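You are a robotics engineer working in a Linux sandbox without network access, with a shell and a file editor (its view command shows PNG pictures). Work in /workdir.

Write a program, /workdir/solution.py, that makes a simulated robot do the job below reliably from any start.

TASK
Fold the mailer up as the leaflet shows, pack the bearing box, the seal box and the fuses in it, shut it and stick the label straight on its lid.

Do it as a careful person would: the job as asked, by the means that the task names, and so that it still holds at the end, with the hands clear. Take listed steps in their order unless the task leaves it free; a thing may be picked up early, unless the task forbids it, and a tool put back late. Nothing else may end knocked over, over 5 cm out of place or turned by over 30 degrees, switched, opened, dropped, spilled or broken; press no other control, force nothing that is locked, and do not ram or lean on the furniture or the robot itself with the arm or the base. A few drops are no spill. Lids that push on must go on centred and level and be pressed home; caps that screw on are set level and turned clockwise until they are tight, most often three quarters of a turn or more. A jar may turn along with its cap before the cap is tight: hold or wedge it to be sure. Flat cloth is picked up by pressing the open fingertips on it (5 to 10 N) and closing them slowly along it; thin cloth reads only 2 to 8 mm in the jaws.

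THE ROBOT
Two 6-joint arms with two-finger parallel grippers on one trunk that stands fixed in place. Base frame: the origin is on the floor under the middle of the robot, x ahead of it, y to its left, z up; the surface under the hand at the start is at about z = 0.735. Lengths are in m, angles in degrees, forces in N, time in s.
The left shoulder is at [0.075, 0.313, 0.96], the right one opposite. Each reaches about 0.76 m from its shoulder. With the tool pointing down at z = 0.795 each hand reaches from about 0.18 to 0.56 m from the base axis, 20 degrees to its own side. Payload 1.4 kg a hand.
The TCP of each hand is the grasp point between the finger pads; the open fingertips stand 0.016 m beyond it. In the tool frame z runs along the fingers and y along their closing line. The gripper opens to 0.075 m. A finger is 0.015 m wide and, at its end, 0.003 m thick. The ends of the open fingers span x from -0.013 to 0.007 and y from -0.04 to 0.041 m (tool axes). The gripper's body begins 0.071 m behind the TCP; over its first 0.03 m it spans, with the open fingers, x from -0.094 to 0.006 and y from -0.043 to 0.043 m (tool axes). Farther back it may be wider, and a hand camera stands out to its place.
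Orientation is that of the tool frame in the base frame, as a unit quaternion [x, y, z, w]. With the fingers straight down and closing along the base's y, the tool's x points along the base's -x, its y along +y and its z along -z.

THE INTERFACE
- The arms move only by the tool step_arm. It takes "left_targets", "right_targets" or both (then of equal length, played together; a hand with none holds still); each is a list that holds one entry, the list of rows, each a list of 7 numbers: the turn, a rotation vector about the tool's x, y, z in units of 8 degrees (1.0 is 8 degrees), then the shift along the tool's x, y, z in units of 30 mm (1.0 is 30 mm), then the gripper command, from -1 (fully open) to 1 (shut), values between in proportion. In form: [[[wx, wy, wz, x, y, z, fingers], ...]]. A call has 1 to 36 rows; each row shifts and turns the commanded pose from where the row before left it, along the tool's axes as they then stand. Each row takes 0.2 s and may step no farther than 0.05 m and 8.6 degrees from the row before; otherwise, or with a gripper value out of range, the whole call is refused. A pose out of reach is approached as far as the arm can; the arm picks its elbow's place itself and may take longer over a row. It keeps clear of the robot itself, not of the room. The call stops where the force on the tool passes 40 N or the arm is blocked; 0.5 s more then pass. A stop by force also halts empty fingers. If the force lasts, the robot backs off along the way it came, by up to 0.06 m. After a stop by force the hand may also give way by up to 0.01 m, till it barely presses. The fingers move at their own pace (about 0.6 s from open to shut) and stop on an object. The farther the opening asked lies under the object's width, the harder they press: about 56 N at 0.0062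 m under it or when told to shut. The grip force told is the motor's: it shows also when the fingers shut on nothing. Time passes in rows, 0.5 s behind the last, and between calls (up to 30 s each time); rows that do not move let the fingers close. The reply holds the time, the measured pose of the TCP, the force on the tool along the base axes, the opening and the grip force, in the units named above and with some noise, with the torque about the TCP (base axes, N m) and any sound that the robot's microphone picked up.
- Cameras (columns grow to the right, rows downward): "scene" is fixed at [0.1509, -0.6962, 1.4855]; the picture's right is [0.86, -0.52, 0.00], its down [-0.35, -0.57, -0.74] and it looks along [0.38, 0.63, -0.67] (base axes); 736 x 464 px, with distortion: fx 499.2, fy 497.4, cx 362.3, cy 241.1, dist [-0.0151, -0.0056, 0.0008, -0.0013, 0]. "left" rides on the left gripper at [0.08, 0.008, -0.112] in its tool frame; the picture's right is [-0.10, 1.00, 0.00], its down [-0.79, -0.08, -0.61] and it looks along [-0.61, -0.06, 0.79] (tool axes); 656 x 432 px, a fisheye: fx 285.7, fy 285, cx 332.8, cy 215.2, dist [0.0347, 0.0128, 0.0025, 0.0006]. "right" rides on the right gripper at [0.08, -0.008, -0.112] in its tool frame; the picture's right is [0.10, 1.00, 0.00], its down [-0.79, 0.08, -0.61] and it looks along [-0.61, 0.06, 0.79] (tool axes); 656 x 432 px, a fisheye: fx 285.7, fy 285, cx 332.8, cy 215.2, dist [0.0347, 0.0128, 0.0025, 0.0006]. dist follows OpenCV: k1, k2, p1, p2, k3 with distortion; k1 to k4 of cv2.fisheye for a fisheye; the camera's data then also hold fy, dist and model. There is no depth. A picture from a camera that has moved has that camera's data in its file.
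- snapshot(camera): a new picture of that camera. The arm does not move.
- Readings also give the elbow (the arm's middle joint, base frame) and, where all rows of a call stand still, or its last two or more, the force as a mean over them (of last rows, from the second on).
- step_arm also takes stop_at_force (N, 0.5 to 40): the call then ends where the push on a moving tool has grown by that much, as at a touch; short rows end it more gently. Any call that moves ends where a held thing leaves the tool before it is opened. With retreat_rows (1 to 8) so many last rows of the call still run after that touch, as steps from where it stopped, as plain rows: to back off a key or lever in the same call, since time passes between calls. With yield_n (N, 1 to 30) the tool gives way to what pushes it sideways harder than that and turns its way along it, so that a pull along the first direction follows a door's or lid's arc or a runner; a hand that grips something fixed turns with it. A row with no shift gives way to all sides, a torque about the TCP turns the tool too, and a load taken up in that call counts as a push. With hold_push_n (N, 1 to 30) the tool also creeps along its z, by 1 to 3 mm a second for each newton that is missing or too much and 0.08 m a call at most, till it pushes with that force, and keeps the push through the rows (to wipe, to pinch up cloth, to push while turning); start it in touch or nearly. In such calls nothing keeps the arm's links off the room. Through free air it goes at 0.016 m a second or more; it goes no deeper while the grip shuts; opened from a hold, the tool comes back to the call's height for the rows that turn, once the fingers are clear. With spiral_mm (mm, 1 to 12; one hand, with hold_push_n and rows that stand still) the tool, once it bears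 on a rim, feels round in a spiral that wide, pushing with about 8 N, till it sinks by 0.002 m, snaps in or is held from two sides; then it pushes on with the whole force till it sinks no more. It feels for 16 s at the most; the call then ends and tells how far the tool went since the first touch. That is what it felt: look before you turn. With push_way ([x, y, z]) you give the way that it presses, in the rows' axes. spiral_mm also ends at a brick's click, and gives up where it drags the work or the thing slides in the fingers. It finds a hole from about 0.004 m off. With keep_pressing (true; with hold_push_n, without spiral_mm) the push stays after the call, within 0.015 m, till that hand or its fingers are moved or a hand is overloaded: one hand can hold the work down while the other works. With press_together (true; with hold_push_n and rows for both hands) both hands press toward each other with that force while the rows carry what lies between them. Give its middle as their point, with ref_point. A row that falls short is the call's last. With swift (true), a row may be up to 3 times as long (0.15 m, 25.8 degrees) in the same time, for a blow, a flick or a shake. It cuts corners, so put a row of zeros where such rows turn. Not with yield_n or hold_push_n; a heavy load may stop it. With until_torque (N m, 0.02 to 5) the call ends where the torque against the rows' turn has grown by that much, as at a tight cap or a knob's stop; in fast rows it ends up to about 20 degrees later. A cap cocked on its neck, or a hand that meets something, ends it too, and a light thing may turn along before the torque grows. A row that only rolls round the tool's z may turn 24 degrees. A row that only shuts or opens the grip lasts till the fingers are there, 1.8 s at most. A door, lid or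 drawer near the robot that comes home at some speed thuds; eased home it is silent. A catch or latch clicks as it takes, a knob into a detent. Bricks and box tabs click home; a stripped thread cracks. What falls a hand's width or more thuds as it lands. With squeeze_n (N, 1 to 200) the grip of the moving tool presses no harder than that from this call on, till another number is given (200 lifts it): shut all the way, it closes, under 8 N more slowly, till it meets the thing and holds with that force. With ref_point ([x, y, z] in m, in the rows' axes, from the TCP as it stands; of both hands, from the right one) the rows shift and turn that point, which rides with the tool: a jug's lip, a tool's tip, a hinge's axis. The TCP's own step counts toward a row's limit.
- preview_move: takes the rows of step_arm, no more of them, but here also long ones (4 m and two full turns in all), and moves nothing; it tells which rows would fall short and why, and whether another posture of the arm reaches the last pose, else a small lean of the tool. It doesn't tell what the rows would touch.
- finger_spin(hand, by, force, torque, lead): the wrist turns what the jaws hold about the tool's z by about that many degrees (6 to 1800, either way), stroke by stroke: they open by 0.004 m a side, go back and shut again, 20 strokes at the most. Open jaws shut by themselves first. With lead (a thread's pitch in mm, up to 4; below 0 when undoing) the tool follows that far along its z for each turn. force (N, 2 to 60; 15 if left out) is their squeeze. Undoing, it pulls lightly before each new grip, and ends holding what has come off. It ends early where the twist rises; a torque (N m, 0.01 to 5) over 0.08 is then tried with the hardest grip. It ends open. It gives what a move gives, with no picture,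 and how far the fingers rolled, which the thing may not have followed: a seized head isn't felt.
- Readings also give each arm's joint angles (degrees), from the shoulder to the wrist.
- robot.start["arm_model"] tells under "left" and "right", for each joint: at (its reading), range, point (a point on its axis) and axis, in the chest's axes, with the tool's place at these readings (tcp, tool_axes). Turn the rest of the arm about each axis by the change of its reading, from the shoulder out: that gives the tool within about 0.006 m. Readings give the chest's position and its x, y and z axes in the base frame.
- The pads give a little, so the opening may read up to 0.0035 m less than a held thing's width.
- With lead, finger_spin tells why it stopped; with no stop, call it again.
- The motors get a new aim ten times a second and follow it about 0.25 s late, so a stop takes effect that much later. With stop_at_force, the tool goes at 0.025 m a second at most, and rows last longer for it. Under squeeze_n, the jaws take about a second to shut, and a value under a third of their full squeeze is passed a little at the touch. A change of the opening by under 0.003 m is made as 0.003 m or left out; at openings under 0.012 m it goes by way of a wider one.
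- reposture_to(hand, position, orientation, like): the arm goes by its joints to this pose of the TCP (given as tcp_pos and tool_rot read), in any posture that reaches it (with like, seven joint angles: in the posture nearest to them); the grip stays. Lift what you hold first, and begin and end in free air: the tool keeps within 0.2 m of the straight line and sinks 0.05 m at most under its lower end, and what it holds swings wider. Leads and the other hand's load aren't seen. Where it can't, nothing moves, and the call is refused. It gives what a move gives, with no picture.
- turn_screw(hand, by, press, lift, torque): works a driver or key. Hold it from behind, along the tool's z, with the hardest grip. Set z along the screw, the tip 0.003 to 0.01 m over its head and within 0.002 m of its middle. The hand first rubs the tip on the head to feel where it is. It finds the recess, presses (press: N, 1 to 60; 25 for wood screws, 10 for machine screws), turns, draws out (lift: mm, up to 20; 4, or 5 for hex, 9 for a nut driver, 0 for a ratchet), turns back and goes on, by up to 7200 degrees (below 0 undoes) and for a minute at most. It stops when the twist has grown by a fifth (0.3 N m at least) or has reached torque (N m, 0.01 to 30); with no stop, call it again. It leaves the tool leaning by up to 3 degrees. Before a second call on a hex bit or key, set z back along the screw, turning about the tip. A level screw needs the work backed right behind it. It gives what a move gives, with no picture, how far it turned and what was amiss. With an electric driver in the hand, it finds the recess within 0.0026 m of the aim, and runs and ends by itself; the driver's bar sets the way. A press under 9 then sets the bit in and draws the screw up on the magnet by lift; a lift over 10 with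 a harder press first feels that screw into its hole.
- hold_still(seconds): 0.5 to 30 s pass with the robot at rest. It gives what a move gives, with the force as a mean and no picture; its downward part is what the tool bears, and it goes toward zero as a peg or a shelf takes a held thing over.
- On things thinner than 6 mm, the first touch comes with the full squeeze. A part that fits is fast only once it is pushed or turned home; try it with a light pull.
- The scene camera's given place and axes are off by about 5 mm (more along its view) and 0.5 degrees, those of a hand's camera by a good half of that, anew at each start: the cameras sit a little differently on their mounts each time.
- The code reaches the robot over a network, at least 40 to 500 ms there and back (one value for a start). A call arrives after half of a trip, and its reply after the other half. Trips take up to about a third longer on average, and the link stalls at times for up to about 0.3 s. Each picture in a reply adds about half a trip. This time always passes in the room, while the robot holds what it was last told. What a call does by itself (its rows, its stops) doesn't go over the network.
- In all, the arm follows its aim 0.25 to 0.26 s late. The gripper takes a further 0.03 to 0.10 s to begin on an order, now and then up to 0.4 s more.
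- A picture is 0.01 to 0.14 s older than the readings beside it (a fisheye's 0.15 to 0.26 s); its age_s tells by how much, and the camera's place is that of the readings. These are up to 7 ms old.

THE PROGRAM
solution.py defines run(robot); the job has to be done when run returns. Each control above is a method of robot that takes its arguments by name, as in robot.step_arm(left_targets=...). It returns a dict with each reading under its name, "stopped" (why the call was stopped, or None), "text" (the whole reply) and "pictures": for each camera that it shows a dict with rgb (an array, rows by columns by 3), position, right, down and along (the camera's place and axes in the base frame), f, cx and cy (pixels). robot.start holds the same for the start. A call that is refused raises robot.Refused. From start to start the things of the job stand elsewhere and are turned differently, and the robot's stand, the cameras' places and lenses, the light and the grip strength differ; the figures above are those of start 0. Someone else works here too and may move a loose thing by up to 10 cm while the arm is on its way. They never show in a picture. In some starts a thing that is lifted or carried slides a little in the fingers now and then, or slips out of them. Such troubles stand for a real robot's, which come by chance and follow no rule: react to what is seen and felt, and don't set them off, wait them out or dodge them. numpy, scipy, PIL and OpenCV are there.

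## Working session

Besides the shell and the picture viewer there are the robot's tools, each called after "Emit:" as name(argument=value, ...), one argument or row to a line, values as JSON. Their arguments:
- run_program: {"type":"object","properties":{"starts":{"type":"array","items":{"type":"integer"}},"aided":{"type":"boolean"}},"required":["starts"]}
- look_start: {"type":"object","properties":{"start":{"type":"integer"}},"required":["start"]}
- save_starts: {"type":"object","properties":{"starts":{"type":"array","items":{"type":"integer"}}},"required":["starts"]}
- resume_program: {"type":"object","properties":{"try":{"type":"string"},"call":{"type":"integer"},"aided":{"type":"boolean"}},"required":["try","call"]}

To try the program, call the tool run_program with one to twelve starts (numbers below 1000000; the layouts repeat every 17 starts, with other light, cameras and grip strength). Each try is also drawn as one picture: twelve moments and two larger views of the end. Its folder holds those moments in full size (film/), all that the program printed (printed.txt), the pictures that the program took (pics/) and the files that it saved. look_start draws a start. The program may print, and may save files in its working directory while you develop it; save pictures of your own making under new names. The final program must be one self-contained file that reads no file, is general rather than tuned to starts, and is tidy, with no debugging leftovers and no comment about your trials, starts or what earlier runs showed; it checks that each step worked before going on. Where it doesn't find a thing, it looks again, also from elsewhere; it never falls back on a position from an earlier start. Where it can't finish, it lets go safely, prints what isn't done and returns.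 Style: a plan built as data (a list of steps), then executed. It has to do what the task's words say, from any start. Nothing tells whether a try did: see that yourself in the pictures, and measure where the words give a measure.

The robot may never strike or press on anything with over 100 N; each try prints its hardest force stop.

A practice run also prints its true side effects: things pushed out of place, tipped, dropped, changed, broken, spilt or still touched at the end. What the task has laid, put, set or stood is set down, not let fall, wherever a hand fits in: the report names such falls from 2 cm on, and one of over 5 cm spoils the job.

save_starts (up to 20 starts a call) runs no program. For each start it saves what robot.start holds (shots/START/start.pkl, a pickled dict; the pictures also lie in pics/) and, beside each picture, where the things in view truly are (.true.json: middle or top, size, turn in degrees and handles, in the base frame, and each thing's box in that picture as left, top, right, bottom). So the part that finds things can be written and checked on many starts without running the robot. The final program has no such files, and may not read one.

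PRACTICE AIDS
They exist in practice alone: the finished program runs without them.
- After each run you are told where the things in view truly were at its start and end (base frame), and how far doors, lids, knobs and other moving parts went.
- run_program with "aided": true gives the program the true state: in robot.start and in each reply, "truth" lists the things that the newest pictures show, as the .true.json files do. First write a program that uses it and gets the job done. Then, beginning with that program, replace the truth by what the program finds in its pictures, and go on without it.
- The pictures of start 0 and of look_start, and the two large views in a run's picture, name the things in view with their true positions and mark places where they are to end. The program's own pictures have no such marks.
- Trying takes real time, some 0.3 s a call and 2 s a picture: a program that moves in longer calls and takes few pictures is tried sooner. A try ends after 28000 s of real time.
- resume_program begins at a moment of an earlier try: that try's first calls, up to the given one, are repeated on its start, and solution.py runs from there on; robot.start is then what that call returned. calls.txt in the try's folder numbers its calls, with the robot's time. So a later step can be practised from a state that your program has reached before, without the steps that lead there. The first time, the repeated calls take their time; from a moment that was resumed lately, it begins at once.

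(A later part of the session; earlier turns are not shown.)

Emit:
run_program(
  starts=[200,201,202,203,204,205,206,207,208],
  aided=true,
)

```text
start 200: the program ran to its end; ended at 1236 s after 544 calls; force stops 0; side effects: none; picture: runs/091_start200/film.png
truly, at the start (base frame, m): mailer middle [0.388, -0.134, 0.736], turned -59.0 degrees; bearing box middle [0.263, 0.358, 0.753], turned -112.0 degrees; mailer inside top [0.391, -0.132, 0.738], turned -59.0 degrees; seal box middle [0.334, 0.309, 0.758], turned -123.0 degrees; fuses middle [0.405, 0.261, 0.755], turned -113.0 degrees; label middle [0.338, -0.472, 0.81], turned -64.0 degrees; mailer front wall middle [0.314, -0.177, 0.736], turned to 0.0 degrees (shut 90.0, open 0.0); mailer left inner wall middle [0.292, 0.027, 0.736], turned to 0.0 degrees (shut 90.0, open 0.0); mailer left front ear middle [0.257, -0.078, 0.736], turned to -0.0 degrees (shut 90.0, open 0.0); mailer left wall top middle [0.309, -0.001, 0.736], turned to 0.0 degrees (shut 90.0, open 0.0); mailer left outer wall middle [0.325, -0.029, 0.736], turned to -0.0 degrees (shut 90.0, open 0.0); mailer right front ear middle [0.374, -0.276, 0.736], turned to -0.0 degrees (shut 90.0, open 0.0); mailer left back ear middle [0.402, 0.008, 0.736], turned to 0.0 degrees (shut 90.0, open 0.0); mailer back wall middle [0.461, -0.09, 0.736], turned to -0.0 degrees (shut 90.0, open 0.0); mailer right outer wall middle [0.45, -0.239, 0.736], turned to -0.0 degrees (shut 90.0, open 0.0); mailer right wall top middle [0.466, -0.267, 0.736], turned to 0.0 degrees (shut 90.0, open 0.0)
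truly, at the end (base frame, m): label middle [0.394, -0.047, 0.794], turned -85.0 degrees; label feeder middle [0.377, -0.453, 0.772], turned -64.0 degrees; spares board middle [0.334, 0.309, 0.739], turned -116.0 degrees; mailer right wall top middle [0.407, -0.136, 0.795], turned to 82.2 degrees (shut 90.0, open 0.0); mailer left wall top middle [0.391, 0.044, 0.795], turned to 82.1 degrees (shut 90.0, open 0.0); mailer right outer wall middle [0.407, -0.139, 0.766], turned to 89.6 degrees (shut 90.0, open 0.0); mailer left outer wall middle [0.39, 0.047, 0.766], turned to 89.6 degrees (shut 90.0, open 0.0); mailer right inner wall middle [0.406, -0.132, 0.767], turned to 97.0 degrees (shut 90.0, open 0.0); mailer left inner wall middle [0.391, 0.04, 0.767], turned to 97.1 degrees (shut 90.0, open 0.0); mailer lid middle [0.399, -0.046, 0.792], turned to 91.2 degrees (shut 90.0, open 0.0); mailer front wall middle [0.342, -0.051, 0.765], turned to 89.2 degrees (shut 90.0, open 0.0); mailer tuck flap middle [0.345, -0.051, 0.764], turned to 88.3 degrees (shut 90.0, open 0.0); mailer back wall middle [0.454, -0.041, 0.766], turned to 91.2 degrees (shut 90.0, open 0.0)
truly, parts that move: mailer front wall turns from 90 (shut) to 0 (open) degrees: 0 at the start, 0 to 158.4 on the way, 89.2 at the end; mailer left inner wall turns from 90 (shut) to 0 (open) degrees: 0 at the start, 0 to 99.3 on the way, 97.1 at the end; mailer left front ear turns from 90 (shut) to 0 (open) degrees: -0 at the start, -70 to 169.1 on the way, 89.5 at the end; mailer left wall top turns from 90 (shut) to 0 (open) degrees: 0 at the start, 0 to 98.7 on the way, 82.1 at the end; mailer left outer wall turns from 90 (shut) to 0 (open) degrees: -0 at the start, -0 to 90.4 on the way, 89.6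 at the end; mailer right front ear turns from 90 (shut) to 0 (open) degrees: -0 at the start, -70 to 156.3 on the way, 89.5 at the end; mailer left back ear turns from 90 (shut) to 0 (open) degrees: 0 at the start, -0.1 to 162.5 on the way, 89.5 at the end; mailer back wall turns from 90 (shut) to 0 (open) degrees: -0 at the start, -0 to 91.7 on the way, 91.2 at the end
reached all cpu 85

start 201: the program ran to its end; ended at 1262 s after 545 calls; force stops 0; side effects: none; picture: runs/091_start201/film.png
truly, at the start (base frame, m): mailer middle [0.375, -0.109, 0.736], turned -113.0 degrees; bearing box middle [0.534, 0.243, 0.753], turned 80.0 degrees; mailer inside top [0.378, -0.11, 0.738], turned -113.0 degrees; seal box middle [0.454, 0.275, 0.758], turned 69.0 degrees; fuses middle [0.375, 0.306, 0.755], turned 79.0 degrees; label middle [0.36, -0.468, 0.81], turned -83.0 degrees; mailer right outer wall middle [0.327, -0.221, 0.736], turned to -0.0 degrees (shut 90.0, open 0.0); mailer back wall middle [0.454, -0.142, 0.736], turned to -0.0 degrees (shut 90.0, open 0.0); mailer right back ear middle [0.407, -0.247, 0.736], turned to 0.0 degrees (shut 90.0, open 0.0); mailer front wall middle [0.296, -0.075, 0.736], turned to 0.0 degrees (shut 90.0, open 0.0); mailer right wall top middle [0.314, -0.251, 0.736], turned to 0.0 degrees (shut 90.0, open 0.0); mailer right front ear middle [0.252, -0.181, 0.736], turned to -0.0 degrees (shut 90.0, open 0.0); mailer right inner wall middle [0.302, -0.28, 0.736], turned to 0.0 degrees (shut 90.0, open 0.0); mailer lid middle [0.531, -0.175, 0.736], turned to -0.0 degrees (shut 90.0, open 0.0); mailer left outer wall middle [0.423, 0.004, 0.736], turned to -0.0 degrees (shut 90.0, open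 0.0); mailer right lid wing middle [0.491, -0.27, 0.736], turned to 0.0 degrees (shut 90.0, open 0.0)
truly, at the end (base frame, m): label middle [0.419, -0.063, 0.794], turned -85.0 degrees; label feeder middle [0.402, -0.463, 0.772], turned -83.0 degrees; spares board middle [0.454, 0.274, 0.739], turned 76.0 degrees; mailer right wall top middle [0.427, -0.154, 0.795], turned to 81.8 degrees (shut 90.0, open 0.0); mailer left wall top middle [0.409, 0.025, 0.795], turned to 81.2 degrees (shut 90.0, open 0.0); mailer right outer wall middle [0.427, -0.158, 0.766], turned to 89.6 degrees (shut 90.0, open 0.0); mailer left outer wall middle [0.409, 0.028, 0.766], turned to 89.6 degrees (shut 90.0, open 0.0); mailer right inner wall middle [0.426, -0.151, 0.767], turned to 97.4 degrees (shut 90.0, open 0.0); mailer left inner wall middle [0.41, 0.021, 0.767], turned to 98.0 degrees (shut 90.0, open 0.0); mailer left lid wing middle [0.411, 0.016, 0.771], turned to 93.6 degrees (shut 90.0, open 0.0); mailer lid middle [0.418, -0.065, 0.792], turned to 91.3 degrees (shut 90.0, open 0.0); mailer front wall middle [0.361, -0.07, 0.765], turned to 89.3 degrees (shut 90.0, open 0.0); mailer tuck flap middle [0.364, -0.07, 0.764], turned to 88.3 degrees (shut 90.0, open 0.0); mailer back wall middle [0.474, -0.059, 0.766], turned to 91.1 degrees (shut 90.0, open 0.0); mailer leaflet middle [0.776, 0.029, 0.868], turned -81.0 degrees
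truly, parts that move: mailer right outer wall turns from 90 (shut) to 0 (open) degrees: -0 at the start, -0 to 90.4 on the way, 89.6 at the end; mailer back wall turns from 90 (shut) to 0 (open) degrees: -0 at the start, -0 to 92 on the way, 91.1 at the end; mailer right back ear turns from 90 (shut) to 0 (open) degrees: 0 at the start, -0.1 to 159.2 on the way, 89.5 at the end; mailer front wall turns from 90 (shut) to 0 (open) degrees: 0 at the start, 0 to 149.5 on the way, 89.3 at the end; mailer right wall top turns from 90 (shut) to 0 (open) degrees: 0 at the start, 0 to 99.2 on the way, 81.8 at the end; mailer right front ear turns from 90 (shut) to 0 (open) degrees: -0 at the start, -38.6 to 155 on the way, 89.5 at the end; mailer right inner wall turns from 90 (shut) to 0 (open) degrees: 0 at the start, 0 to 98.3 on the way, 97.4 at the end; mailer lid turns from 90 (shut) to 0 (open) degrees: -0 at the start, -5.1 to 91.5 on the way, 91.3 at the end
reached all cpu 81

start 202: the program ran to its end; ended at 1399 s after 630 calls; force stops 1, the hardest at 40 N; side effects: none; picture: runs/091_start202/film.png
truly, at the start (base frame, m): mailer middle [0.33, -0.163, 0.736], turned 21.0 degrees; bearing box middle [0.374, 0.251, 0.753], turned -47.0 degrees; mailer inside top [0.328, -0.16, 0.738], turned 21.0 degrees; seal box middle [0.448, 0.296, 0.758], turned -58.0 degrees; fuses middle [0.521, 0.34, 0.755], turned -48.0 degrees; label middle [0.351, -0.415, 0.81], turned -105.0 degrees; mailer tuck flap middle [0.238, 0.069, 0.736], turned to -0.0 degrees (shut 90.0, open 0.0); mailer right lid wing middle [0.363, 0.033, 0.736], turned to 0.0 degrees (shut 90.0, open 0.0); mailer lid middle [0.268, -0.006, 0.736], turned to -0.0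 degrees (shut 90.0, open 0.0); mailer back wall middle [0.298, -0.084, 0.736], turned to -0.0 degrees (shut 90.0, open 0.0); mailer left back ear middle [0.192, -0.127, 0.736], turned to 0.0 degrees (shut 90.0, open 0.0); mailer left lid wing middle [0.171, -0.043, 0.736], turned to 0.0 degrees (shut 90.0, open 0.0); mailer left outer wall middle [0.216, -0.208, 0.736], turned to -0.0 degrees (shut 90.0, open 0.0); mailer right back ear middle [0.406, -0.043, 0.736], turned to 0.0 degrees (shut 90.0, open 0.0); mailer left wall top middle [0.186, -0.22, 0.736], turned to -0.0 degrees (shut 90.0, open 0.0); spares board middle [0.448, 0.296, 0.739], turned -51.0 degrees
truly, at the end (base frame, m): label middle [0.393, -0.046, 0.794], turned -90.0 degrees; label feeder middle [0.392, -0.426, 0.772], turned -105.0 degrees; spares board middle [0.448, 0.296, 0.739], turned -51.0 degrees; mailer left wall top middle [0.394, 0.04, 0.795], turned to 81.4 degrees (shut 90.0, open 0.0); mailer right wall top middle [0.395, -0.141, 0.795], turned to 82.5 degrees (shut 90.0, open 0.0); mailer left outer wall middle [0.394, 0.043, 0.766], turned to 89.6 degrees (shut 90.0, open 0.0); mailer right outer wall middle [0.395, -0.144, 0.766], turned to 89.6 degrees (shut 90.0, open 0.0); mailer left inner wall middle [0.394, 0.036, 0.767], turned to 97.8 degrees (shut 90.0, open 0.0); mailer right inner wall middle [0.395, -0.137, 0.767], turned to 96.7 degrees (shut 90.0, open 0.0); mailer right lid wing middle [0.395, -0.131, 0.771], turned to 93.4 degrees (shut 90.0, open 0.0); mailer lid middle [0.395, -0.051, 0.792], turned to 91.2 degrees (shut 90.0, open 0.0); mailer front wall middle [0.338, -0.051, 0.765], turned to 89.2 degrees (shut 90.0, open 0.0); mailer tuck flap middle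 [0.341, -0.051, 0.764], turned to 88.3 degrees (shut 90.0, open 0.0); mailer leaflet middle [0.747, -0.163, 0.868], turned -81.0 degrees
truly, parts that move: mailer tuck flap turns from 90 (shut) to 0 (open) degrees: -0 at the start, -1.5 to 119.9 on the way, 88.3 at the end; mailer right lid wing turns from 90 (shut) to 0 (open) degrees: 0 at the start, 0 to 172 on the way, 93.4 at the end; mailer lid turns from 90 (shut) to 0 (open) degrees: -0 at the start, -4.7 to 91.5 on the way, 91.2 at the end; mailer back wall turns from 90 (shut) to 0 (open) degrees: -0 at the start, -0 to 91.3 on the way, 91.2 at the end; mailer left back ear turns from 90 (shut) to 0 (open) degrees: 0 at the start, 0 to 172 on the way, 89.5 at the end; mailer left lid wing turns from 90 (shut) to 0 (open) degrees: 0 at the start, -1.3 to 172 on the way, 94.5 at the end; mailer left outer wall turns from 90 (shut) to 0 (open) degrees: -0 at the start, -0 to 90.4 on the way, 89.6 at the end; mailer right back ear turns from 90 (shut) to 0 (open) degrees: 0 at the start, 0 to 159.1 on the way, 89.5 at the end
reached all cpu 95

start 203: the program ran to its end; ended at 1419 s after 602 calls; force stops 0; side effects: none; picture: runs/091_start203/film.png
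truly, at the start (base frame, m): mailer middle [0.355, 0.048, 0.736], turned -73.0 degrees; bearing box middle [0.34, 0.42, 0.753], turned -120.0 degrees; mailer inside top [0.359, 0.049, 0.738], turned -73.0 degrees; seal box middle [0.404, 0.362, 0.758], turned -131.0 degrees; fuses middle [0.467, 0.304, 0.755], turned -121.0 degrees; label middle [0.427, -0.32, 0.81], turned -95.0 degrees; mailer front wall middle [0.273, 0.022, 0.736], turned to 0.0 degrees (shut 90.0, open 0.0); mailer right front ear middle [0.309, -0.087, 0.736], turned to -0.0 degrees (shut 90.0, open 0.0); mailer right outer wall middle [0.391, -0.069, 0.736], turned to -0.0 degrees (shut 90.0, open 0.0); mailer right wall top middle [0.401, -0.1, 0.736], turned to 0.0 degrees (shut 90.0, open 0.0); mailer right inner wall middle [0.41, -0.13, 0.736], turned to 0.0 degrees (shut 90.0, open 0.0); mailer left front ear middle [0.24, 0.132, 0.736], turned to -0.0 degrees (shut 90.0, open 0.0); mailer right back ear middle [0.469, -0.037, 0.736], turned to 0.0 degrees (shut 90.0, open 0.0); mailer back wall middle [0.437, 0.074, 0.736], turned to -0.0 degrees (shut 90.0, open 0.0); mailer left inner wall middle [0.299, 0.226, 0.736], turned to 0.0 degrees (shut 90.0, open 0.0); mailer left outer wall middle [0.318, 0.165, 0.736], turned to -0.0 degrees (shut 90.0, open 0.0)
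truly, at the end (base frame, m): label middle [0.398, -0.053, 0.794], turned -92.0 degrees; label feeder middle [0.47, -0.324, 0.772], turned -95.0 degrees; mailer right wall top middle [0.396, -0.143, 0.795], turned to 81.2 degrees (shut 90.0, open 0.0); mailer left wall top middle [0.398, 0.037, 0.795], turned to 85.5 degrees (shut 90.0, open 0.0); spares board middle [0.404, 0.362, 0.739], turned -124.0 degrees; mailer right outer wall middle [0.396, -0.147, 0.766], turned to 89.6 degrees (shut 90.0, open 0.0); mailer right inner wall middle [0.396, -0.14, 0.767], turned to 98.0 degrees (shut 90.0, open 0.0); mailer left outer wall middle [0.398, 0.04, 0.766], turned to 89.5 degrees (shut 90.0, open 0.0); mailer left inner wall middle [0.398, 0.033, 0.767], turned to 93.8 degrees (shut 90.0, open 0.0); mailer left lid wing middle [0.399, 0.027, 0.771], turned to 94.9 degrees (shut 90.0, open 0.0); mailer lid middle [0.397, -0.053, 0.792], turned to 91.2 degrees (shut 90.0, open 0.0); mailer front wall middle [0.34, -0.052, 0.765], turned to 89.2 degrees (shut 90.0, open 0.0); mailer back wall middle [0.453, -0.054, 0.766], turned to 91.2 degrees (shut 90.0, open 0.0)
truly, parts that move: mailer front wall turns from 90 (shut) to 0 (open) degrees: 0 at the start, 0 to 158.4 on the way, 89.2 at the end; mailer right front ear turns from 90 (shut) to 0 (open) degrees: -0 at the start, -69.7 to 157.9 on the way, 89.5 at the end; mailer right outer wall turns from 90 (shut) to 0 (open) degrees: -0 at the start, -0 to 90.4 on the way, 89.6 at the end; mailer right wall top turns from 90 (shut) to 0 (open) degrees: 0 at the start, 0 to 99 on the way, 81.2 at the end; mailer right inner wall turns from 90 (shut) to 0 (open) degrees: 0 at the start, 0 to 98.7 on the way,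 98 at the end; mailer left front ear turns from 90 (shut) to 0 (open) degrees: -0 at the start, -69.7 to 164.3 on the way, 89.5 at the end; mailer right back ear turns from 90 (shut) to 0 (open) degrees: 0 at the start, 0 to 162.1 on the way, 89.5 at the end; mailer back wall turns from 90 (shut) to 0 (open) degrees: -0 at the start, -0 to 91.3 on the way, 91.2 at the end
reached all cpu 89

start 204: the program ran to its end; ended at 1324 s after 559 calls; force stops 0; side effects: none; picture: runs/091_start204/film.png
truly, at the start (base frame, m): mailer middle [0.364, -0.08, 0.736], turned -92.0 degrees; bearing box middle [0.63, 0.273, 0.753], turned 65.0 degrees; mailer inside top [0.368, -0.08, 0.738], turned -92.0 degrees; seal box middle [0.562, 0.324, 0.758], turned 54.0 degrees; fuses middle [0.493, 0.375, 0.755], turned 64.0 degrees; label middle [0.409, -0.417, 0.81], turned -79.0 degrees; mailer front wall middle [0.279, -0.077, 0.736], turned to 0.0 degrees (shut 90.0, open 0.0); mailer right front ear middle [0.276, -0.192, 0.736], turned to -0.0 degrees (shut 90.0, open 0.0); mailer right outer wall middle [0.36, -0.202, 0.736], turned to -0.0 degrees (shut 90.0, open 0.0); mailer right wall top middle [0.358, -0.235, 0.736], turned to 0.0 degrees (shut 90.0, open 0.0); mailer left inner wall middle [0.37, 0.107, 0.736], turned to 0.0 degrees (shut 90.0, open 0.0); mailer left wall top middle [0.369, 0.075, 0.736], turned to 0.0 degrees (shut 90.0, open 0.0); mailer back wall middle [0.449, -0.083, 0.736], turned to -0.0 degrees (shut 90.0, open 0.0); mailer left front ear middle [0.283, 0.038, 0.736], turned to -0.0 degrees (shut 90.0, open 0.0); mailer right inner wall middle [0.357, -0.267, 0.736], turned to 0.0 degrees (shut 90.0,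 open 0.0); mailer left outer wall middle [0.368, 0.042, 0.736], turned to -0.0 degrees (shut 90.0, open 0.0)
truly, at the end (base frame, m): label middle [0.4, -0.049, 0.794], turned -84.0 degrees; label feeder middle [0.451, -0.409, 0.772], turned -79.0 degrees; mailer right wall top middle [0.407, -0.14, 0.795], turned to 81.1 degrees (shut 90.0, open 0.0); mailer left wall top middle [0.388, 0.039, 0.795], turned to 78.2 degrees (shut 90.0, open 0.0); mailer right outer wall middle [0.408, -0.143, 0.766], turned to 89.6 degrees (shut 90.0, open 0.0); mailer left outer wall middle [0.388, 0.042, 0.766], turned to 89.6 degrees (shut 90.0, open 0.0); mailer right inner wall middle [0.407, -0.136, 0.767], turned to 98.1 degrees (shut 90.0, open 0.0); mailer left inner wall middle [0.388, 0.035, 0.767], turned to 100.9 degrees (shut 90.0, open 0.0); mailer right lid wing middle [0.407, -0.13, 0.771], turned to 94.1 degrees (shut 90.0, open 0.0); spares board middle [0.562, 0.324, 0.739], turned 61.0 degrees; mailer lid middle [0.398, -0.05, 0.792], turned to 91.4 degrees (shut 90.0, open 0.0); mailer front wall middle [0.341, -0.057, 0.765], turned to 89.4 degrees (shut 90.0, open 0.0); mailer tuck flap middle [0.344, -0.056, 0.764], turned to 88.2 degrees (shut 90.0, open 0.0); mailer back wall middle [0.453, -0.044, 0.766], turned to 91.0 degrees (shut 90.0, open 0.0)
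truly, parts that move: mailer front wall turns from 90 (shut) to 0 (open) degrees: 0 at the start, 0 to 152.5 on the way, 89.4 at the end; mailer right front ear turns from 90 (shut) to 0 (open) degrees: -0 at the start, -49.8 to 154.9 on the way, 89.5 at the end; mailer right outer wall turns from 90 (shut) to 0 (open) degrees: -0 at the start, -0 to 90.4 on the way, 89.6 at the end; mailer right wall top turns from 90 (shut) to 0 (open) degrees: 0 at the start, 0 to 99 on the way, 81.1 at the end; mailer left inner wall turns from 90 (shut) to 0 (open) degrees: 0 at the start, 0 to 114.1 on the way, 100.9 at the end; mailer left wall top turns from 90 (shut) to 0 (open) degrees: 0 at the start, 0 to 81.2 on the way, 78.2 at the end; mailer back wall turns from 90 (shut) to 0 (open) degrees: -0 at the start, -0 to 91.9 on the way, 91 at the end; mailer left front ear turns from 90 (shut) to 0 (open) degrees: -0 at the start, -49.8 to 163.8 on the way, 89.5 at the end
reached all cpu 83

start 205: the program ran to its end; ended at 2178 s after 777 calls; force stops 3, the hardest at 40 N; side effects: none; picture: runs/091_start205/film.png
truly, at the start (base frame, m): mailer middle [0.297, -0.127, 0.736], turned -89.0 degrees; bearing box middle [0.47, 0.338, 0.753], turned -153.0 degrees; mailer inside top [0.301, -0.127, 0.738], turned -89.0 degrees; seal box middle [0.492, 0.255, 0.758], turned -164.0 degrees; fuses middle [0.514, 0.172, 0.755], turned -154.0 degrees; label middle [0.333, -0.483, 0.81], turned -59.0 degrees; mailer left inner wall middle [0.292, 0.059, 0.736], turned to 0.0 degrees (shut 90.0, open 0.0); mailer left wall top middle [0.293, 0.028, 0.736], turned to 0.0 degrees (shut 90.0, open 0.0); mailer back wall middle [0.382, -0.125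, 0.736], turned to -0.0 degrees (shut 90.0, open 0.0); mailer front wall middle [0.212, -0.129, 0.736], turned to 0.0 degrees (shut 90.0, open 0.0); mailer left outer wall middle [0.294, -0.005, 0.736], turned to -0.0 degrees (shut 90.0, open 0.0); mailer left back ear middle [0.378, -0.011, 0.736], turned to 0.0 degrees (shut 90.0, open 0.0); mailer right outer wall middle [0.3, -0.25, 0.736], turned to -0.0 degrees (shut 90.0, open 0.0); mailer left front ear middle [0.21, -0.014, 0.736], turned to -0.0 degrees (shut 90.0, open 0.0); mailer right back ear middle [0.384, -0.24, 0.736], turned to 0.0 degrees (shut 90.0, open 0.0); mailer right front ear middle [0.215, -0.244, 0.736], turned to -0.0 degrees (shut 90.0, open 0.0)
truly, at the end (base frame, m): label middle [0.41, -0.05, 0.794], turned -84.0 degrees; label feeder middle [0.369, -0.461, 0.772], turned -59.0 degrees; spares board middle [0.492, 0.255, 0.739], turned -157.0 degrees; mailer left wall top middle [0.4, 0.04, 0.795], turned to 81.7 degrees (shut 90.0, open 0.0); mailer right wall top middle [0.421, -0.139, 0.795], turned to 83.4 degrees (shut 90.0, open 0.0); mailer left outer wall middle [0.399, 0.044, 0.766], turned to 89.6 degrees (shut 90.0, open 0.0); mailer right outer wall middle [0.421, -0.142, 0.766], turned to 89.6 degrees (shut 90.0, open 0.0); mailer left inner wall middle [0.4, 0.036, 0.767], turned to 97.5 degrees (shut 90.0, open 0.0); mailer right inner wall middle [0.42, -0.135, 0.767], turned to 95.8 degrees (shut 90.0, open 0.0); mailer lid middle [0.411, -0.049, 0.792], turned to 91.4 degrees (shut 90.0, open 0.0); mailer front wall middle [0.354, -0.056, 0.765], turned to 89.4 degrees (shut 90.0, open 0.0); mailer tuck flap middle [0.357, -0.056, 0.764], turned to 88.2 degrees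 (shut 90.0, open 0.0); mailer back wall middle [0.466, -0.043, 0.766], turned to 91.1 degrees (shut 90.0, open 0.0); mailer leaflet middle [0.744, -0.164, 0.868], turned -103.0 degrees
truly, parts that move: mailer left inner wall turns from 90 (shut) to 0 (open) degrees: 0 at the start, -1 to 122.1 on the way, 97.5 at the end; mailer left wall top turns from 90 (shut) to 0 (open) degrees: 0 at the start, -0.4 to 86.8 on the way, 81.7 at the end; mailer back wall turns from 90 (shut) to 0 (open) degrees: -0 at the start, -0.1 to 92.4 on the way, 91.1 at the end; mailer front wall turns from 90 (shut) to 0 (open) degrees: 0 at the start, 0 to 155.9 on the way, 89.4 at the end; mailer left outer wall turns from 90 (shut) to 0 (open) degrees: -0 at the start, -0 to 90.5 on the way, 89.6 at the end; mailer left back ear turns from 90 (shut) to 0 (open) degrees: 0 at the start, 0 to 164.3 on the way, 89.5 at the end; mailer right outer wall turns from 90 (shut) to 0 (open) degrees: -0 at the start, -0 to 90.4 on the way, 89.6 at the end; mailer left front ear turns from 90 (shut) to 0 (open) degrees: -0 at the start, -61.7 to 168 on the way, 89.5 at the end
reached all cpu 110

start 206: the program ran to its end; ended at 1935 s after 720 calls; force stops 0; side effects: none; picture: runs/091_start206/film.png
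truly, at the start (base frame, m): mailer middle [0.222, -0.179, 0.736], turned -77.0 degrees; bearing box middle [0.447, 0.289, 0.753], turned 157.0 degrees; mailer inside top [0.226, -0.178, 0.738], turned -77.0 degrees; seal box middle [0.398, 0.219, 0.758], turned 146.0 degrees; fuses middle [0.349, 0.148, 0.755], turned 156.0 degrees; label middle [0.309, -0.473, 0.81], turned -59.0 degrees; spares board middle [0.398, 0.219, 0.739], turned 153.0 degrees; mailer right back ear middle [0.33, -0.272, 0.736], turned to 0.0 degrees (shut 90.0, open 0.0); mailer left lid wing middle [0.365, -0.04, 0.736], turned to 0.0 degrees (shut 90.0, open 0.0); mailer back wall middle [0.306, -0.16, 0.736], turned to -0.0 degrees (shut 90.0, open 0.0); mailer left back ear middle [0.278, -0.048, 0.736], turned to 0.0 degrees (shut 90.0, open 0.0); mailer right lid wing middle [0.411, -0.241, 0.736], turned to 0.0 degrees (shut 90.0, open 0.0); mailer lid middle [0.387, -0.141, 0.736], turned to -0.0 degrees (shut 90.0, open 0.0); mailer right outer wall middle [0.25, -0.298, 0.736], turned to -0.0 degrees (shut 90.0, open 0.0); mailer left inner wall middle [0.18, 0.003, 0.736], turned to 0.0 degrees (shut 90.0, open 0.0); mailer right wall top middle [0.257, -0.33, 0.736], turned to 0.0 degrees (shut 90.0, open 0.0)
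truly, at the end (base frame, m): label middle [0.42, -0.065, 0.794], turned -85.0 degrees; spares board middle [0.398, 0.219, 0.739], turned 153.0 degrees; label feeder middle [0.345, -0.451, 0.772], turned -59.0 degrees; mailer left wall top middle [0.412, 0.024, 0.795], turned to 79.7 degrees (shut 90.0, open 0.0); mailer right wall top middle [0.43, -0.155, 0.795], turned to 83.3 degrees (shut 90.0, open 0.0); mailer left outer wall middle [0.411, 0.028, 0.766], turned to 89.6 degrees (shut 90.0, open 0.0); mailer left inner wall middle [0.412, 0.021, 0.767], turned to 99.4 degrees (shut 90.0, open 0.0); mailer right outer wall middle [0.43, -0.158, 0.766], turned to 89.6 degrees (shut 90.0, open 0.0); mailer right inner wall middle [0.43, -0.151, 0.767], turned to 96.0 degrees (shut 90.0, open 0.0); mailer right lid wing middle [0.43, -0.146, 0.771], turned to 93.3 degrees (shut 90.0, open 0.0); mailer lid middle [0.421, -0.065, 0.792], turned to 91.2 degrees (shut 90.0, open 0.0); mailer front wall middle [0.364, -0.071, 0.765], turned to 89.2 degrees (shut 90.0, open 0.0); mailer tuck flap middle [0.367, -0.071, 0.764], turned to 88.3 degrees (shut 90.0, open 0.0); mailer leaflet middle [0.71, -0.037, 0.868], turned -74.0 degrees
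truly, parts that move: mailer right back ear turns from 90 (shut) to 0 (open) degrees: 0 at the start, -0.1 to 159.5 on the way, 89.5 at the end; mailer left lid wing turns from 90 (shut) to 0 (open) degrees: 0 at the start, -5 to 172 on the way, 95 at the end; mailer back wall turns from 90 (shut) to 0 (open) degrees: -0 at the start, -0 to 91.8 on the way, 91.2 at the end; mailer left back ear turns from 90 (shut) to 0 (open) degrees: 0 at the start, 0 to 169 on the way, 89.5 at the end; mailer right lid wing turns from 90 (shut) to 0 (open) degrees: 0 at the start, -0.2 to 172 on the way, 93.3 at the end; mailer lid turns from 90 (shut) to 0 (open) degrees: -0 at the start, -5.2 to 91.5 on the way, 91.2 at the end; mailer right outer wall turns from 90 (shut) to 0 (open) degrees: -0 at the start, -0 to 90.4 on the way, 89.6 at the end; mailer left inner wall turns from 90 (shut) to 0 (open) degrees: 0 at the start, 0 to 112.2 on the way, 99.4 at the end
reached all cpu 108

start 207: the program ran to its end; ended at 1491 s after 652 calls; force stops 0; side effects: none; picture: runs/091_start207/film.png
truly, at the start (base frame, m): mailer middle [0.344, -0.024, 0.736], turned -75.0 degrees; bearing box middle [0.376, 0.42, 0.753], turned -172.0 degrees; mailer inside top [0.348, -0.023, 0.738], turned -75.0 degrees; seal box middle [0.37, 0.334, 0.758], turned 177.0 degrees; fuses middle [0.364, 0.249, 0.755], turned -173.0 degrees; label middle [0.329, -0.431, 0.81], turned -91.0 degrees; mailer right outer wall middle [0.375, -0.143, 0.736], turned to -0.0 degrees (shut 90.0, open 0.0); mailer right front ear middle [0.292, -0.157, 0.736], turned to -0.0 degrees (shut 90.0, open 0.0); mailer front wall middle [0.262, -0.046, 0.736], turned to 0.0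 degrees (shut 90.0, open 0.0); mailer right wall top middle [0.384, -0.174, 0.736], turned to 0.0 degrees (shut 90.0, open 0.0); mailer right back ear middle [0.455, -0.114, 0.736], turned to 0.0 degrees (shut 90.0, open 0.0); mailer right inner wall middle [0.392, -0.205, 0.736], turned to 0.0 degrees (shut 90.0, open 0.0); mailer back wall middle [0.427, -0.002, 0.736], turned to -0.0 degrees (shut 90.0, open 0.0); spares board middle [0.37, 0.334, 0.739], turned -176.0 degrees; mailer left inner wall middle [0.296, 0.156, 0.736], turned to 0.0 degrees (shut 90.0, open 0.0); mailer left wall top middle [0.304, 0.126, 0.736], turned to 0.0 degrees (shut 90.0, open 0.0)
truly, at the end (base frame, m): label middle [0.396, -0.051, 0.794], turned -91.0 degrees; label feeder middle [0.372, -0.431, 0.772], turned -91.0 degrees; spares board middle [0.37, 0.335, 0.739], turned -176.0 degrees; mailer right wall top middle [0.4, -0.141, 0.795], turned to 81.1 degrees (shut 90.0, open 0.0); mailer left wall top middle [0.398, 0.04, 0.795], turned to 82.1 degrees (shut 90.0, open 0.0); mailer right outer wall middle [0.4, -0.144, 0.766], turned to 89.6 degrees (shut 90.0, open 0.0); mailer right inner wall middle [0.4, -0.137, 0.767], turned to 98.1 degrees (shut 90.0, open 0.0); mailer left outer wall middle [0.398, 0.043, 0.766], turned to 89.6 degrees (shut 90.0, open 0.0); mailer left inner wall middle [0.398, 0.036, 0.767], turned to 97.1 degrees (shut 90.0, open 0.0); mailer lid middle [0.4, -0.051, 0.792], turned to 91.2 degrees (shut 90.0, open 0.0); mailer front wall middle [0.342, -0.051, 0.765], turned to 89.2 degrees (shut 90.0, open 0.0); mailer tuck flap middle [0.345, -0.051, 0.764], turned to 88.3 degrees (shut 90.0, open 0.0)
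truly, parts that move: mailer right outer wall turns from 90 (shut) to 0 (open) degrees: -0 at the start, -0 to 90.4 on the way, 89.6 at the end; mailer right front ear turns from 90 (shut) to 0 (open) degrees: -0 at the start, -39.9 to 156.7 on the way, 89.5 at the end; mailer front wall turns from 90 (shut) to 0 (open) degrees: 0 at the start, 0 to 149.8 on the way, 89.2 at the end; mailer right wall top turns from 90 (shut) to 0 (open) degrees: 0 at the start, 0 to 98.5 on the way, 81.1 at the end; mailer right back ear turns from 90 (shut) to 0 (open) degrees: 0 at the start, 0 to 158.1 on the way, 89.5 at the end; mailer right inner wall turns from 90 (shut) to 0 (open) degrees: 0 at the start, 0 to 99.6 on the way, 98.1 at the end; mailer back wall turns from 90 (shut) to 0 (open) degrees: -0 at the start, -0 to 91.5 on the way, 91.2 at the end; mailer left inner wall turns from 90 (shut) to 0 (open) degrees: 0 at the start, 0 to 99.5 on the way, 97.1 at the end
reached all cpu 106

start 208: the program ran to its end; ended at 1341 s after 585 calls; force stops 0; side effects: none; picture: runs/091_start208/film.png
truly, at the start (base frame, m): mailer middle [0.356, -0.02, 0.736], turned -53.0 degrees; bearing box middle [0.319, 0.258, 0.753], turned -60.0 degrees; mailer inside top [0.359, -0.017, 0.738], turned -53.0 degrees; seal box middle [0.401, 0.284, 0.758], turned -71.0 degrees; fuses middle [0.483, 0.309, 0.755], turned -61.0 degrees; label middle [0.398, -0.489, 0.81], turned -67.0 degrees; mailer left back ear middle [0.354, 0.123, 0.736], turned to 0.0 degrees (shut 90.0, open 0.0); mailer left lid wing middle [0.43, 0.165, 0.736], turned to 0.0 degrees (shut 90.0, open 0.0); spares board middle [0.401, 0.284, 0.739], turned -64.0 degrees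; mailer left inner wall middle [0.244, 0.129, 0.736], turned to 0.0 degrees (shut 90.0, open 0.0); mailer left wall top middle [0.263, 0.104, 0.736], turned to 0.0 degrees (shut 90.0, open 0.0); mailer left outer wall middle [0.282, 0.078, 0.736], turned to -0.0 degrees (shut 90.0, open 0.0); mailer front wall middle [0.288, -0.071, 0.736], turned to 0.0 degrees (shut 90.0, open 0.0); mailer right front ear middle [0.358, -0.162, 0.736], turned to -0.0 degrees (shut 90.0, open 0.0); mailer right outer wall middle [0.43, -0.118, 0.736], turned to -0.0 degrees (shut 90.0, open 0.0); mailer back wall middle [0.424, 0.032, 0.736], turned to -0.0 degrees (shut 90.0, open 0.0)
truly, at the end (base frame, m): label middle [0.4, -0.05, 0.794], turned -86.0 degrees; spares board middle [0.401, 0.283, 0.739], turned -64.0 degrees; mailer right wall top middle [0.405, -0.139, 0.795], turned to 81.1 degrees (shut 90.0, open 0.0); label feeder middle [0.437, -0.472, 0.772], turned -67.0 degrees; mailer left wall top middle [0.392, 0.041, 0.795], turned to 80.8 degrees (shut 90.0, open 0.0); mailer right outer wall middle [0.405, -0.142, 0.766], turned to 89.6 degrees (shut 90.0, open 0.0); mailer left outer wall middle [0.391, 0.044, 0.766], turned to 89.6 degrees (shut 90.0, open 0.0); mailer right inner wall middle [0.404, -0.135, 0.767], turned to 98.1 degrees (shut 90.0, open 0.0); mailer left inner wall middle [0.392, 0.037, 0.767], turned to 98.4 degrees (shut 90.0, open 0.0); mailer lid middle [0.398, -0.049, 0.792], turned to 91.2 degrees (shut 90.0, open 0.0); mailer front wall middle [0.341, -0.053, 0.765], turned to 89.2 degrees (shut 90.0, open 0.0); mailer tuck flap middle [0.344, -0.053, 0.764], turned to 88.3 degrees (shut 90.0, open 0.0); mailer back wall middle [0.454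, -0.045, 0.766], turned to 91.2 degrees (shut 90.0, open 0.0)
truly, parts that move: mailer left back ear turns from 90 (shut) to 0 (open) degrees: 0 at the start, 0 to 170.4 on the way, 89.5 at the end; mailer left lid wing turns from 90 (shut) to 0 (open) degrees: 0 at the start, -1.7 to 172 on the way, 94.1 at the end; mailer left inner wall turns from 90 (shut) to 0 (open) degrees: 0 at the start, 0 to 109 on the way, 98.4 at the end; mailer left wall top turns from 90 (shut) to 0 (open) degrees: 0 at the start, 0 to 98.8 on the way, 80.8 at the end; mailer left outer wall turns from 90 (shut) to 0 (open) degrees: -0 at the start, -0 to 90.4 on the way, 89.6 at the end; mailer front wall turns from 90 (shut) to 0 (open) degrees: 0 at the start, 0 to 151.3 on the way, 89.2 at the end; mailer right front ear turns from 90 (shut) to 0 (open) degrees: -0 at the start, -45.4 to 157.2 on the way, 89.5 at the end; mailer right outer wall turns from 90 (shut) to 0 (open) degrees: -0 at the start, -0 to 90.4 on the way, 89.6 at the end
reached all cpu 84
```

```bash
cd /workdir; W=2200 ./lga 091
```

```text
== 091_start200
# survey[63] M2,6,1 dz-1,-1 edge 183 #0 fw=18 #1 fw=94 lfe=-38 rfe=-38 #2 rbe=17 #3 rbe=82 #4 bw=42 lbe=84 #5 lfe=90 #6 rfe=80 #7 row=16 #8 low=15 gl[273] row=4(15) >>[283] !CLICKS #9 low=90 >>[307] !CLICKS insp[315] rfe=90(82) #10 row=90 #11 bb@1,41,11,-89 t0 #12 sb@17,-24,16,89 t0 saw[364] FAIL !a close look does not show the fuses in place saw[393] f:-7,0,0,1 #13 f@-21,-31,13,-1 t0 #14 rlw=95 #15 llw=95 #16 tf=51 #17 l=92 #18 l=92 #19 l@-5,0,58,-1 t2 #20 l=91 l@-5,-1,58,0 t2 
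== 091_start201
# survey[63] M1,-2,-0 dz0,-0 edge 228 #0 fw=23 #1 fw=89 lfe=-19 rfe=-19 #2 rbe=16 #3 rbe=83 #4 bw=42 lbe=86 #5 lfe=89 #6 rfe=80 #7 row=15 #8 low=15 gl[290] row=3(15) >>[301] !CLICKS #9 low=90 >>[325] !CLICKS insp[332] rfe=90(77) #10 row=90 #11 bb@2,41,11,-1 t0 #12 sb@23,-23,16,-1 t0 #13 f@-19,-30,13,-1 t0 #14 rlw=95 #15 llw=94 #16 tf=51 insp[494] l=92(99) #17 l=92 #18 l=92 gl[504] l=92(100) gl[506] l=92(102) #19 l@0,1,58,-1 t2 #20 l=91 l@0,1,58,-1 t2 
== 091_start202
# survey[63] M2,1,-1 dz0,-0 edge 178 bb:-1,-5,0,0 >>[113] STOP r3 (right): 40 N #0 fw=14 #1 fw=92 lfe=-32 rfe=-32 #2 rbe=14 #3 rbe=83 #4 bw=42 lbe=91 #5 lfe=90 #6 rfe=80 #7 row=15 #8 low=16 >>[351] !CLICKS #9 low=90 >>[386] !CLICKS insp[394] rfe=90(80) #10 row=90 #11 bb@2,39,11,-89 t0 #12 sb@22,-27,16,-90 t0 saw[460] f:5,-3,0,1 #13 f@-18,-32,13,1 t0 #14 rlw=94 #15 llw=95 gl[519] M-1,-7,-0 #16 tf=53 #17 l=92 #18 l=92 #19 l@-2,4,58,1 t2 insp[620] l=91(99) #20 l=91 l@-2,5,58,0 t2 
== 091_start203
# survey[63] M1,-1,-1 dz-1,-1 edge 228 #0 fw=18 #1 fw=94 lfe=-37 rfe=-37 #2 rbe=16 #3 rbe=85 #4 bw=42 lbe=90 #5 lfe=89 #6 rfe=81 #7 row=16 #8 low=15 gl[293] row=7(14) >>[302] STOP r5 (left): the held thing left the tool >>[311] !CLICKS insp[319] lfe=90(80) #9 low=90 >>[345] !CLICKS insp[352] rbe=90(98) #10 row=90 #11 bb@2,40,11,-89 t0 #12 sb@27,-25,16,0 t0 saw[428] f:-8,0,0,2 #13 f@-20,-32,13,0 t0 #14 rlw=95 #15 llw=95 #16 tf=52 >>[524] STOP r2 (right): the held thing left the tool #17 l=92 #18 l=92 #19 l@0,0,58,-1 t2 #20 l=91 l@1,0,58,-1 t2 
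== 091_start204
# survey[63] M-3,-2,-0 dz0,-2 edge 233 #0 fw=18 #1 fw=90 lfe=-23 rfe=-23 #2 rbe=14 #3 rbe=83 #4 bw=41 lbe=88 #5 lfe=88 #6 rfe=80 #7 row=15 #8 low=16 gl[258] row=4(16) gl[294] row=3(11) gl[299] liw=56(67) lwt=46(35) >>[312] !CLICKS #9 low=90 >>[336] !CLICKS insp[343] rbe=90(82) #10 row=90 #11 bb@3,39,11,-1 t0 #12 sb@19,-28,16,-1 t0 #13 f@-22,-30,13,-1 t0 #14 rlw=94 #15 llw=94 #16 tf=52 >>[493] STOP r2 (right): the held thing left the tool insp[508] l=91(99) #17 l=91 #18 l=92 #19 l@1,1,59,0 t2 #20 l=91 l@1,1,58,0 t2 
== 091_start205
# survey[63] M-2,-2,-0 dz0,-1 edge 178 >>[85] STOP r3 (right): 40 N >>[104] STOP r2 (right): 40 N #0 fw=17 #1 fw=92 lfe=-32 rfe=-32 #2 rbe=14 #3 rbe=83 #4 bw=41 lbe=87 #5 lfe=92 #6 rfe=81 #7 row=16 #8 low=16 gl[309] row=2(17) gl[354] liw=1(10) gl[360] liw=1(12) low=23(47) insp[386] lfe=46(99) >>[403] STOP r9 (left): the held thing left the tool gl[433] lfe=88(80) gl[438] liw=64(72) lwt=45(35) insp[464] M-4,2,0 liw=67(74) gl[466] l=-9(-0) gl[472] M-1,6,-0 row=1(9) gl[477] liw=39(61) lwt=55(35) >>[486] STOP r18 (left): 40 N >>[490] !CLICKS #9 low=90 gl[502] l=-9(-1) >>[527] !CLICKS insp[535] rfe=90(81) #10 row=90 #11 bb@2,41,11,89 t0 #12 sb@26,-27,16,-2 t0 #13 f@-22,-33,13,0 t0 #14 rlw=95 #15 llw=95 gl[660] M-2,-4,0 #16 tf=50 >>[686] STOP r2 (right): the held thing left the tool #17 l=92 #18 l=92 saw[749] l:5,-1,0,-0 #19 l@-2,-1,59,-1 t2 #20 l=91 l@-2,-1,58,-1 t2 
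== 091_start206
# survey[63] M12,-5,-0 dz0,0 edge 143 #0 fw=19 #1 fw=86 lfe=-10 rfe=-10 #2 rbe=18 #3 rbe=83 #4 bw=42 lbe=89 #5 lfe=90 #6 rfe=82 #7 row=16 #8 low=14 gl[328] row=4(18) insp[356] M-4,-1,-0 gl[379] liw=63(72) lwt=44(35) insp[405] lwt=42(35) gl[413] lwt=42(35) gl[418] liw=62(73) lwt=47(35) >>[431] !CLICKS insp[439] lfe=90(80) #9 low=90 >>[465] !CLICKS insp[473] rfe=90(81) #10 row=90 #11 bb@0,36,11,-90 t0 #12 sb@20,-26,16,-90 t0 saw[539] f:7,-2,0,-0 #13 f@-22,-34,13,0 t0 #14 rlw=95 #15 llw=95 #16 tf=53 insp[661] l=92(102) #17 l=92 #18 l=92 #19 l@-1,0,58,-1 t2 #20 l=91 l@-2,0,58,-1 t2 
== 091_start207
# survey[63] M7,-1,1 dz0,0 edge 173 #0 fw=18 #1 fw=89 lfe=-19 rfe=-19 #2 rbe=17 #3 rbe=82 #4 bw=41 lbe=89 #5 lfe=89 #6 rfe=81 #7 row=16 #8 low=15 gl[308] row=5(16) >>[318] !CLICKS #9 low=90 >>[351] !CLICKS insp[358] rfe=90(81) #10 row=90 #11 bb@0,40,11,-90 t0 #12 sb@21,-27,16,0 t0 saw[424] f:-6,1,0,1 #13 f@-20,-33,13,-1 t0 #14 rlw=94 #15 llw=94 gl[484] M-2,-6,-1 #16 tf=53 #17 l=92 #18 l=92 >>[557] STOP r5 (right): the held thing left the tool #19 l@-3,0,58,-2 t2 #20 l=91 l@-3,0,58,-2 t2 
== 091_start208
# survey[63] M0,3,0 dz0,1 edge 228 #0 fw=18 #1 fw=89 lfe=-22 rfe=-22 #2 rbe=18 #3 rbe=81 #4 bw=41 lbe=89 #5 lfe=89 #6 rfe=81 #7 row=15 #8 low=15 >>[305] !CLICKS #9 low=90 >>[338] !CLICKS insp[346] riw=98(106) #10 row=90 #11 bb@3,40,11,-89 t0 #12 sb@23,-27,16,89 t0 #13 f@-22,-32,13,-1 t0 #14 rlw=94 insp[456] llw=94(86) #15 llw=94 #16 tf=52 >>[507] STOP r2 (right): the held thing left the tool #17 l=92 #18 l=92 #19 l@2,0,59,0 t2 #20 l=91 l@2,-1,58,0 t2 
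```

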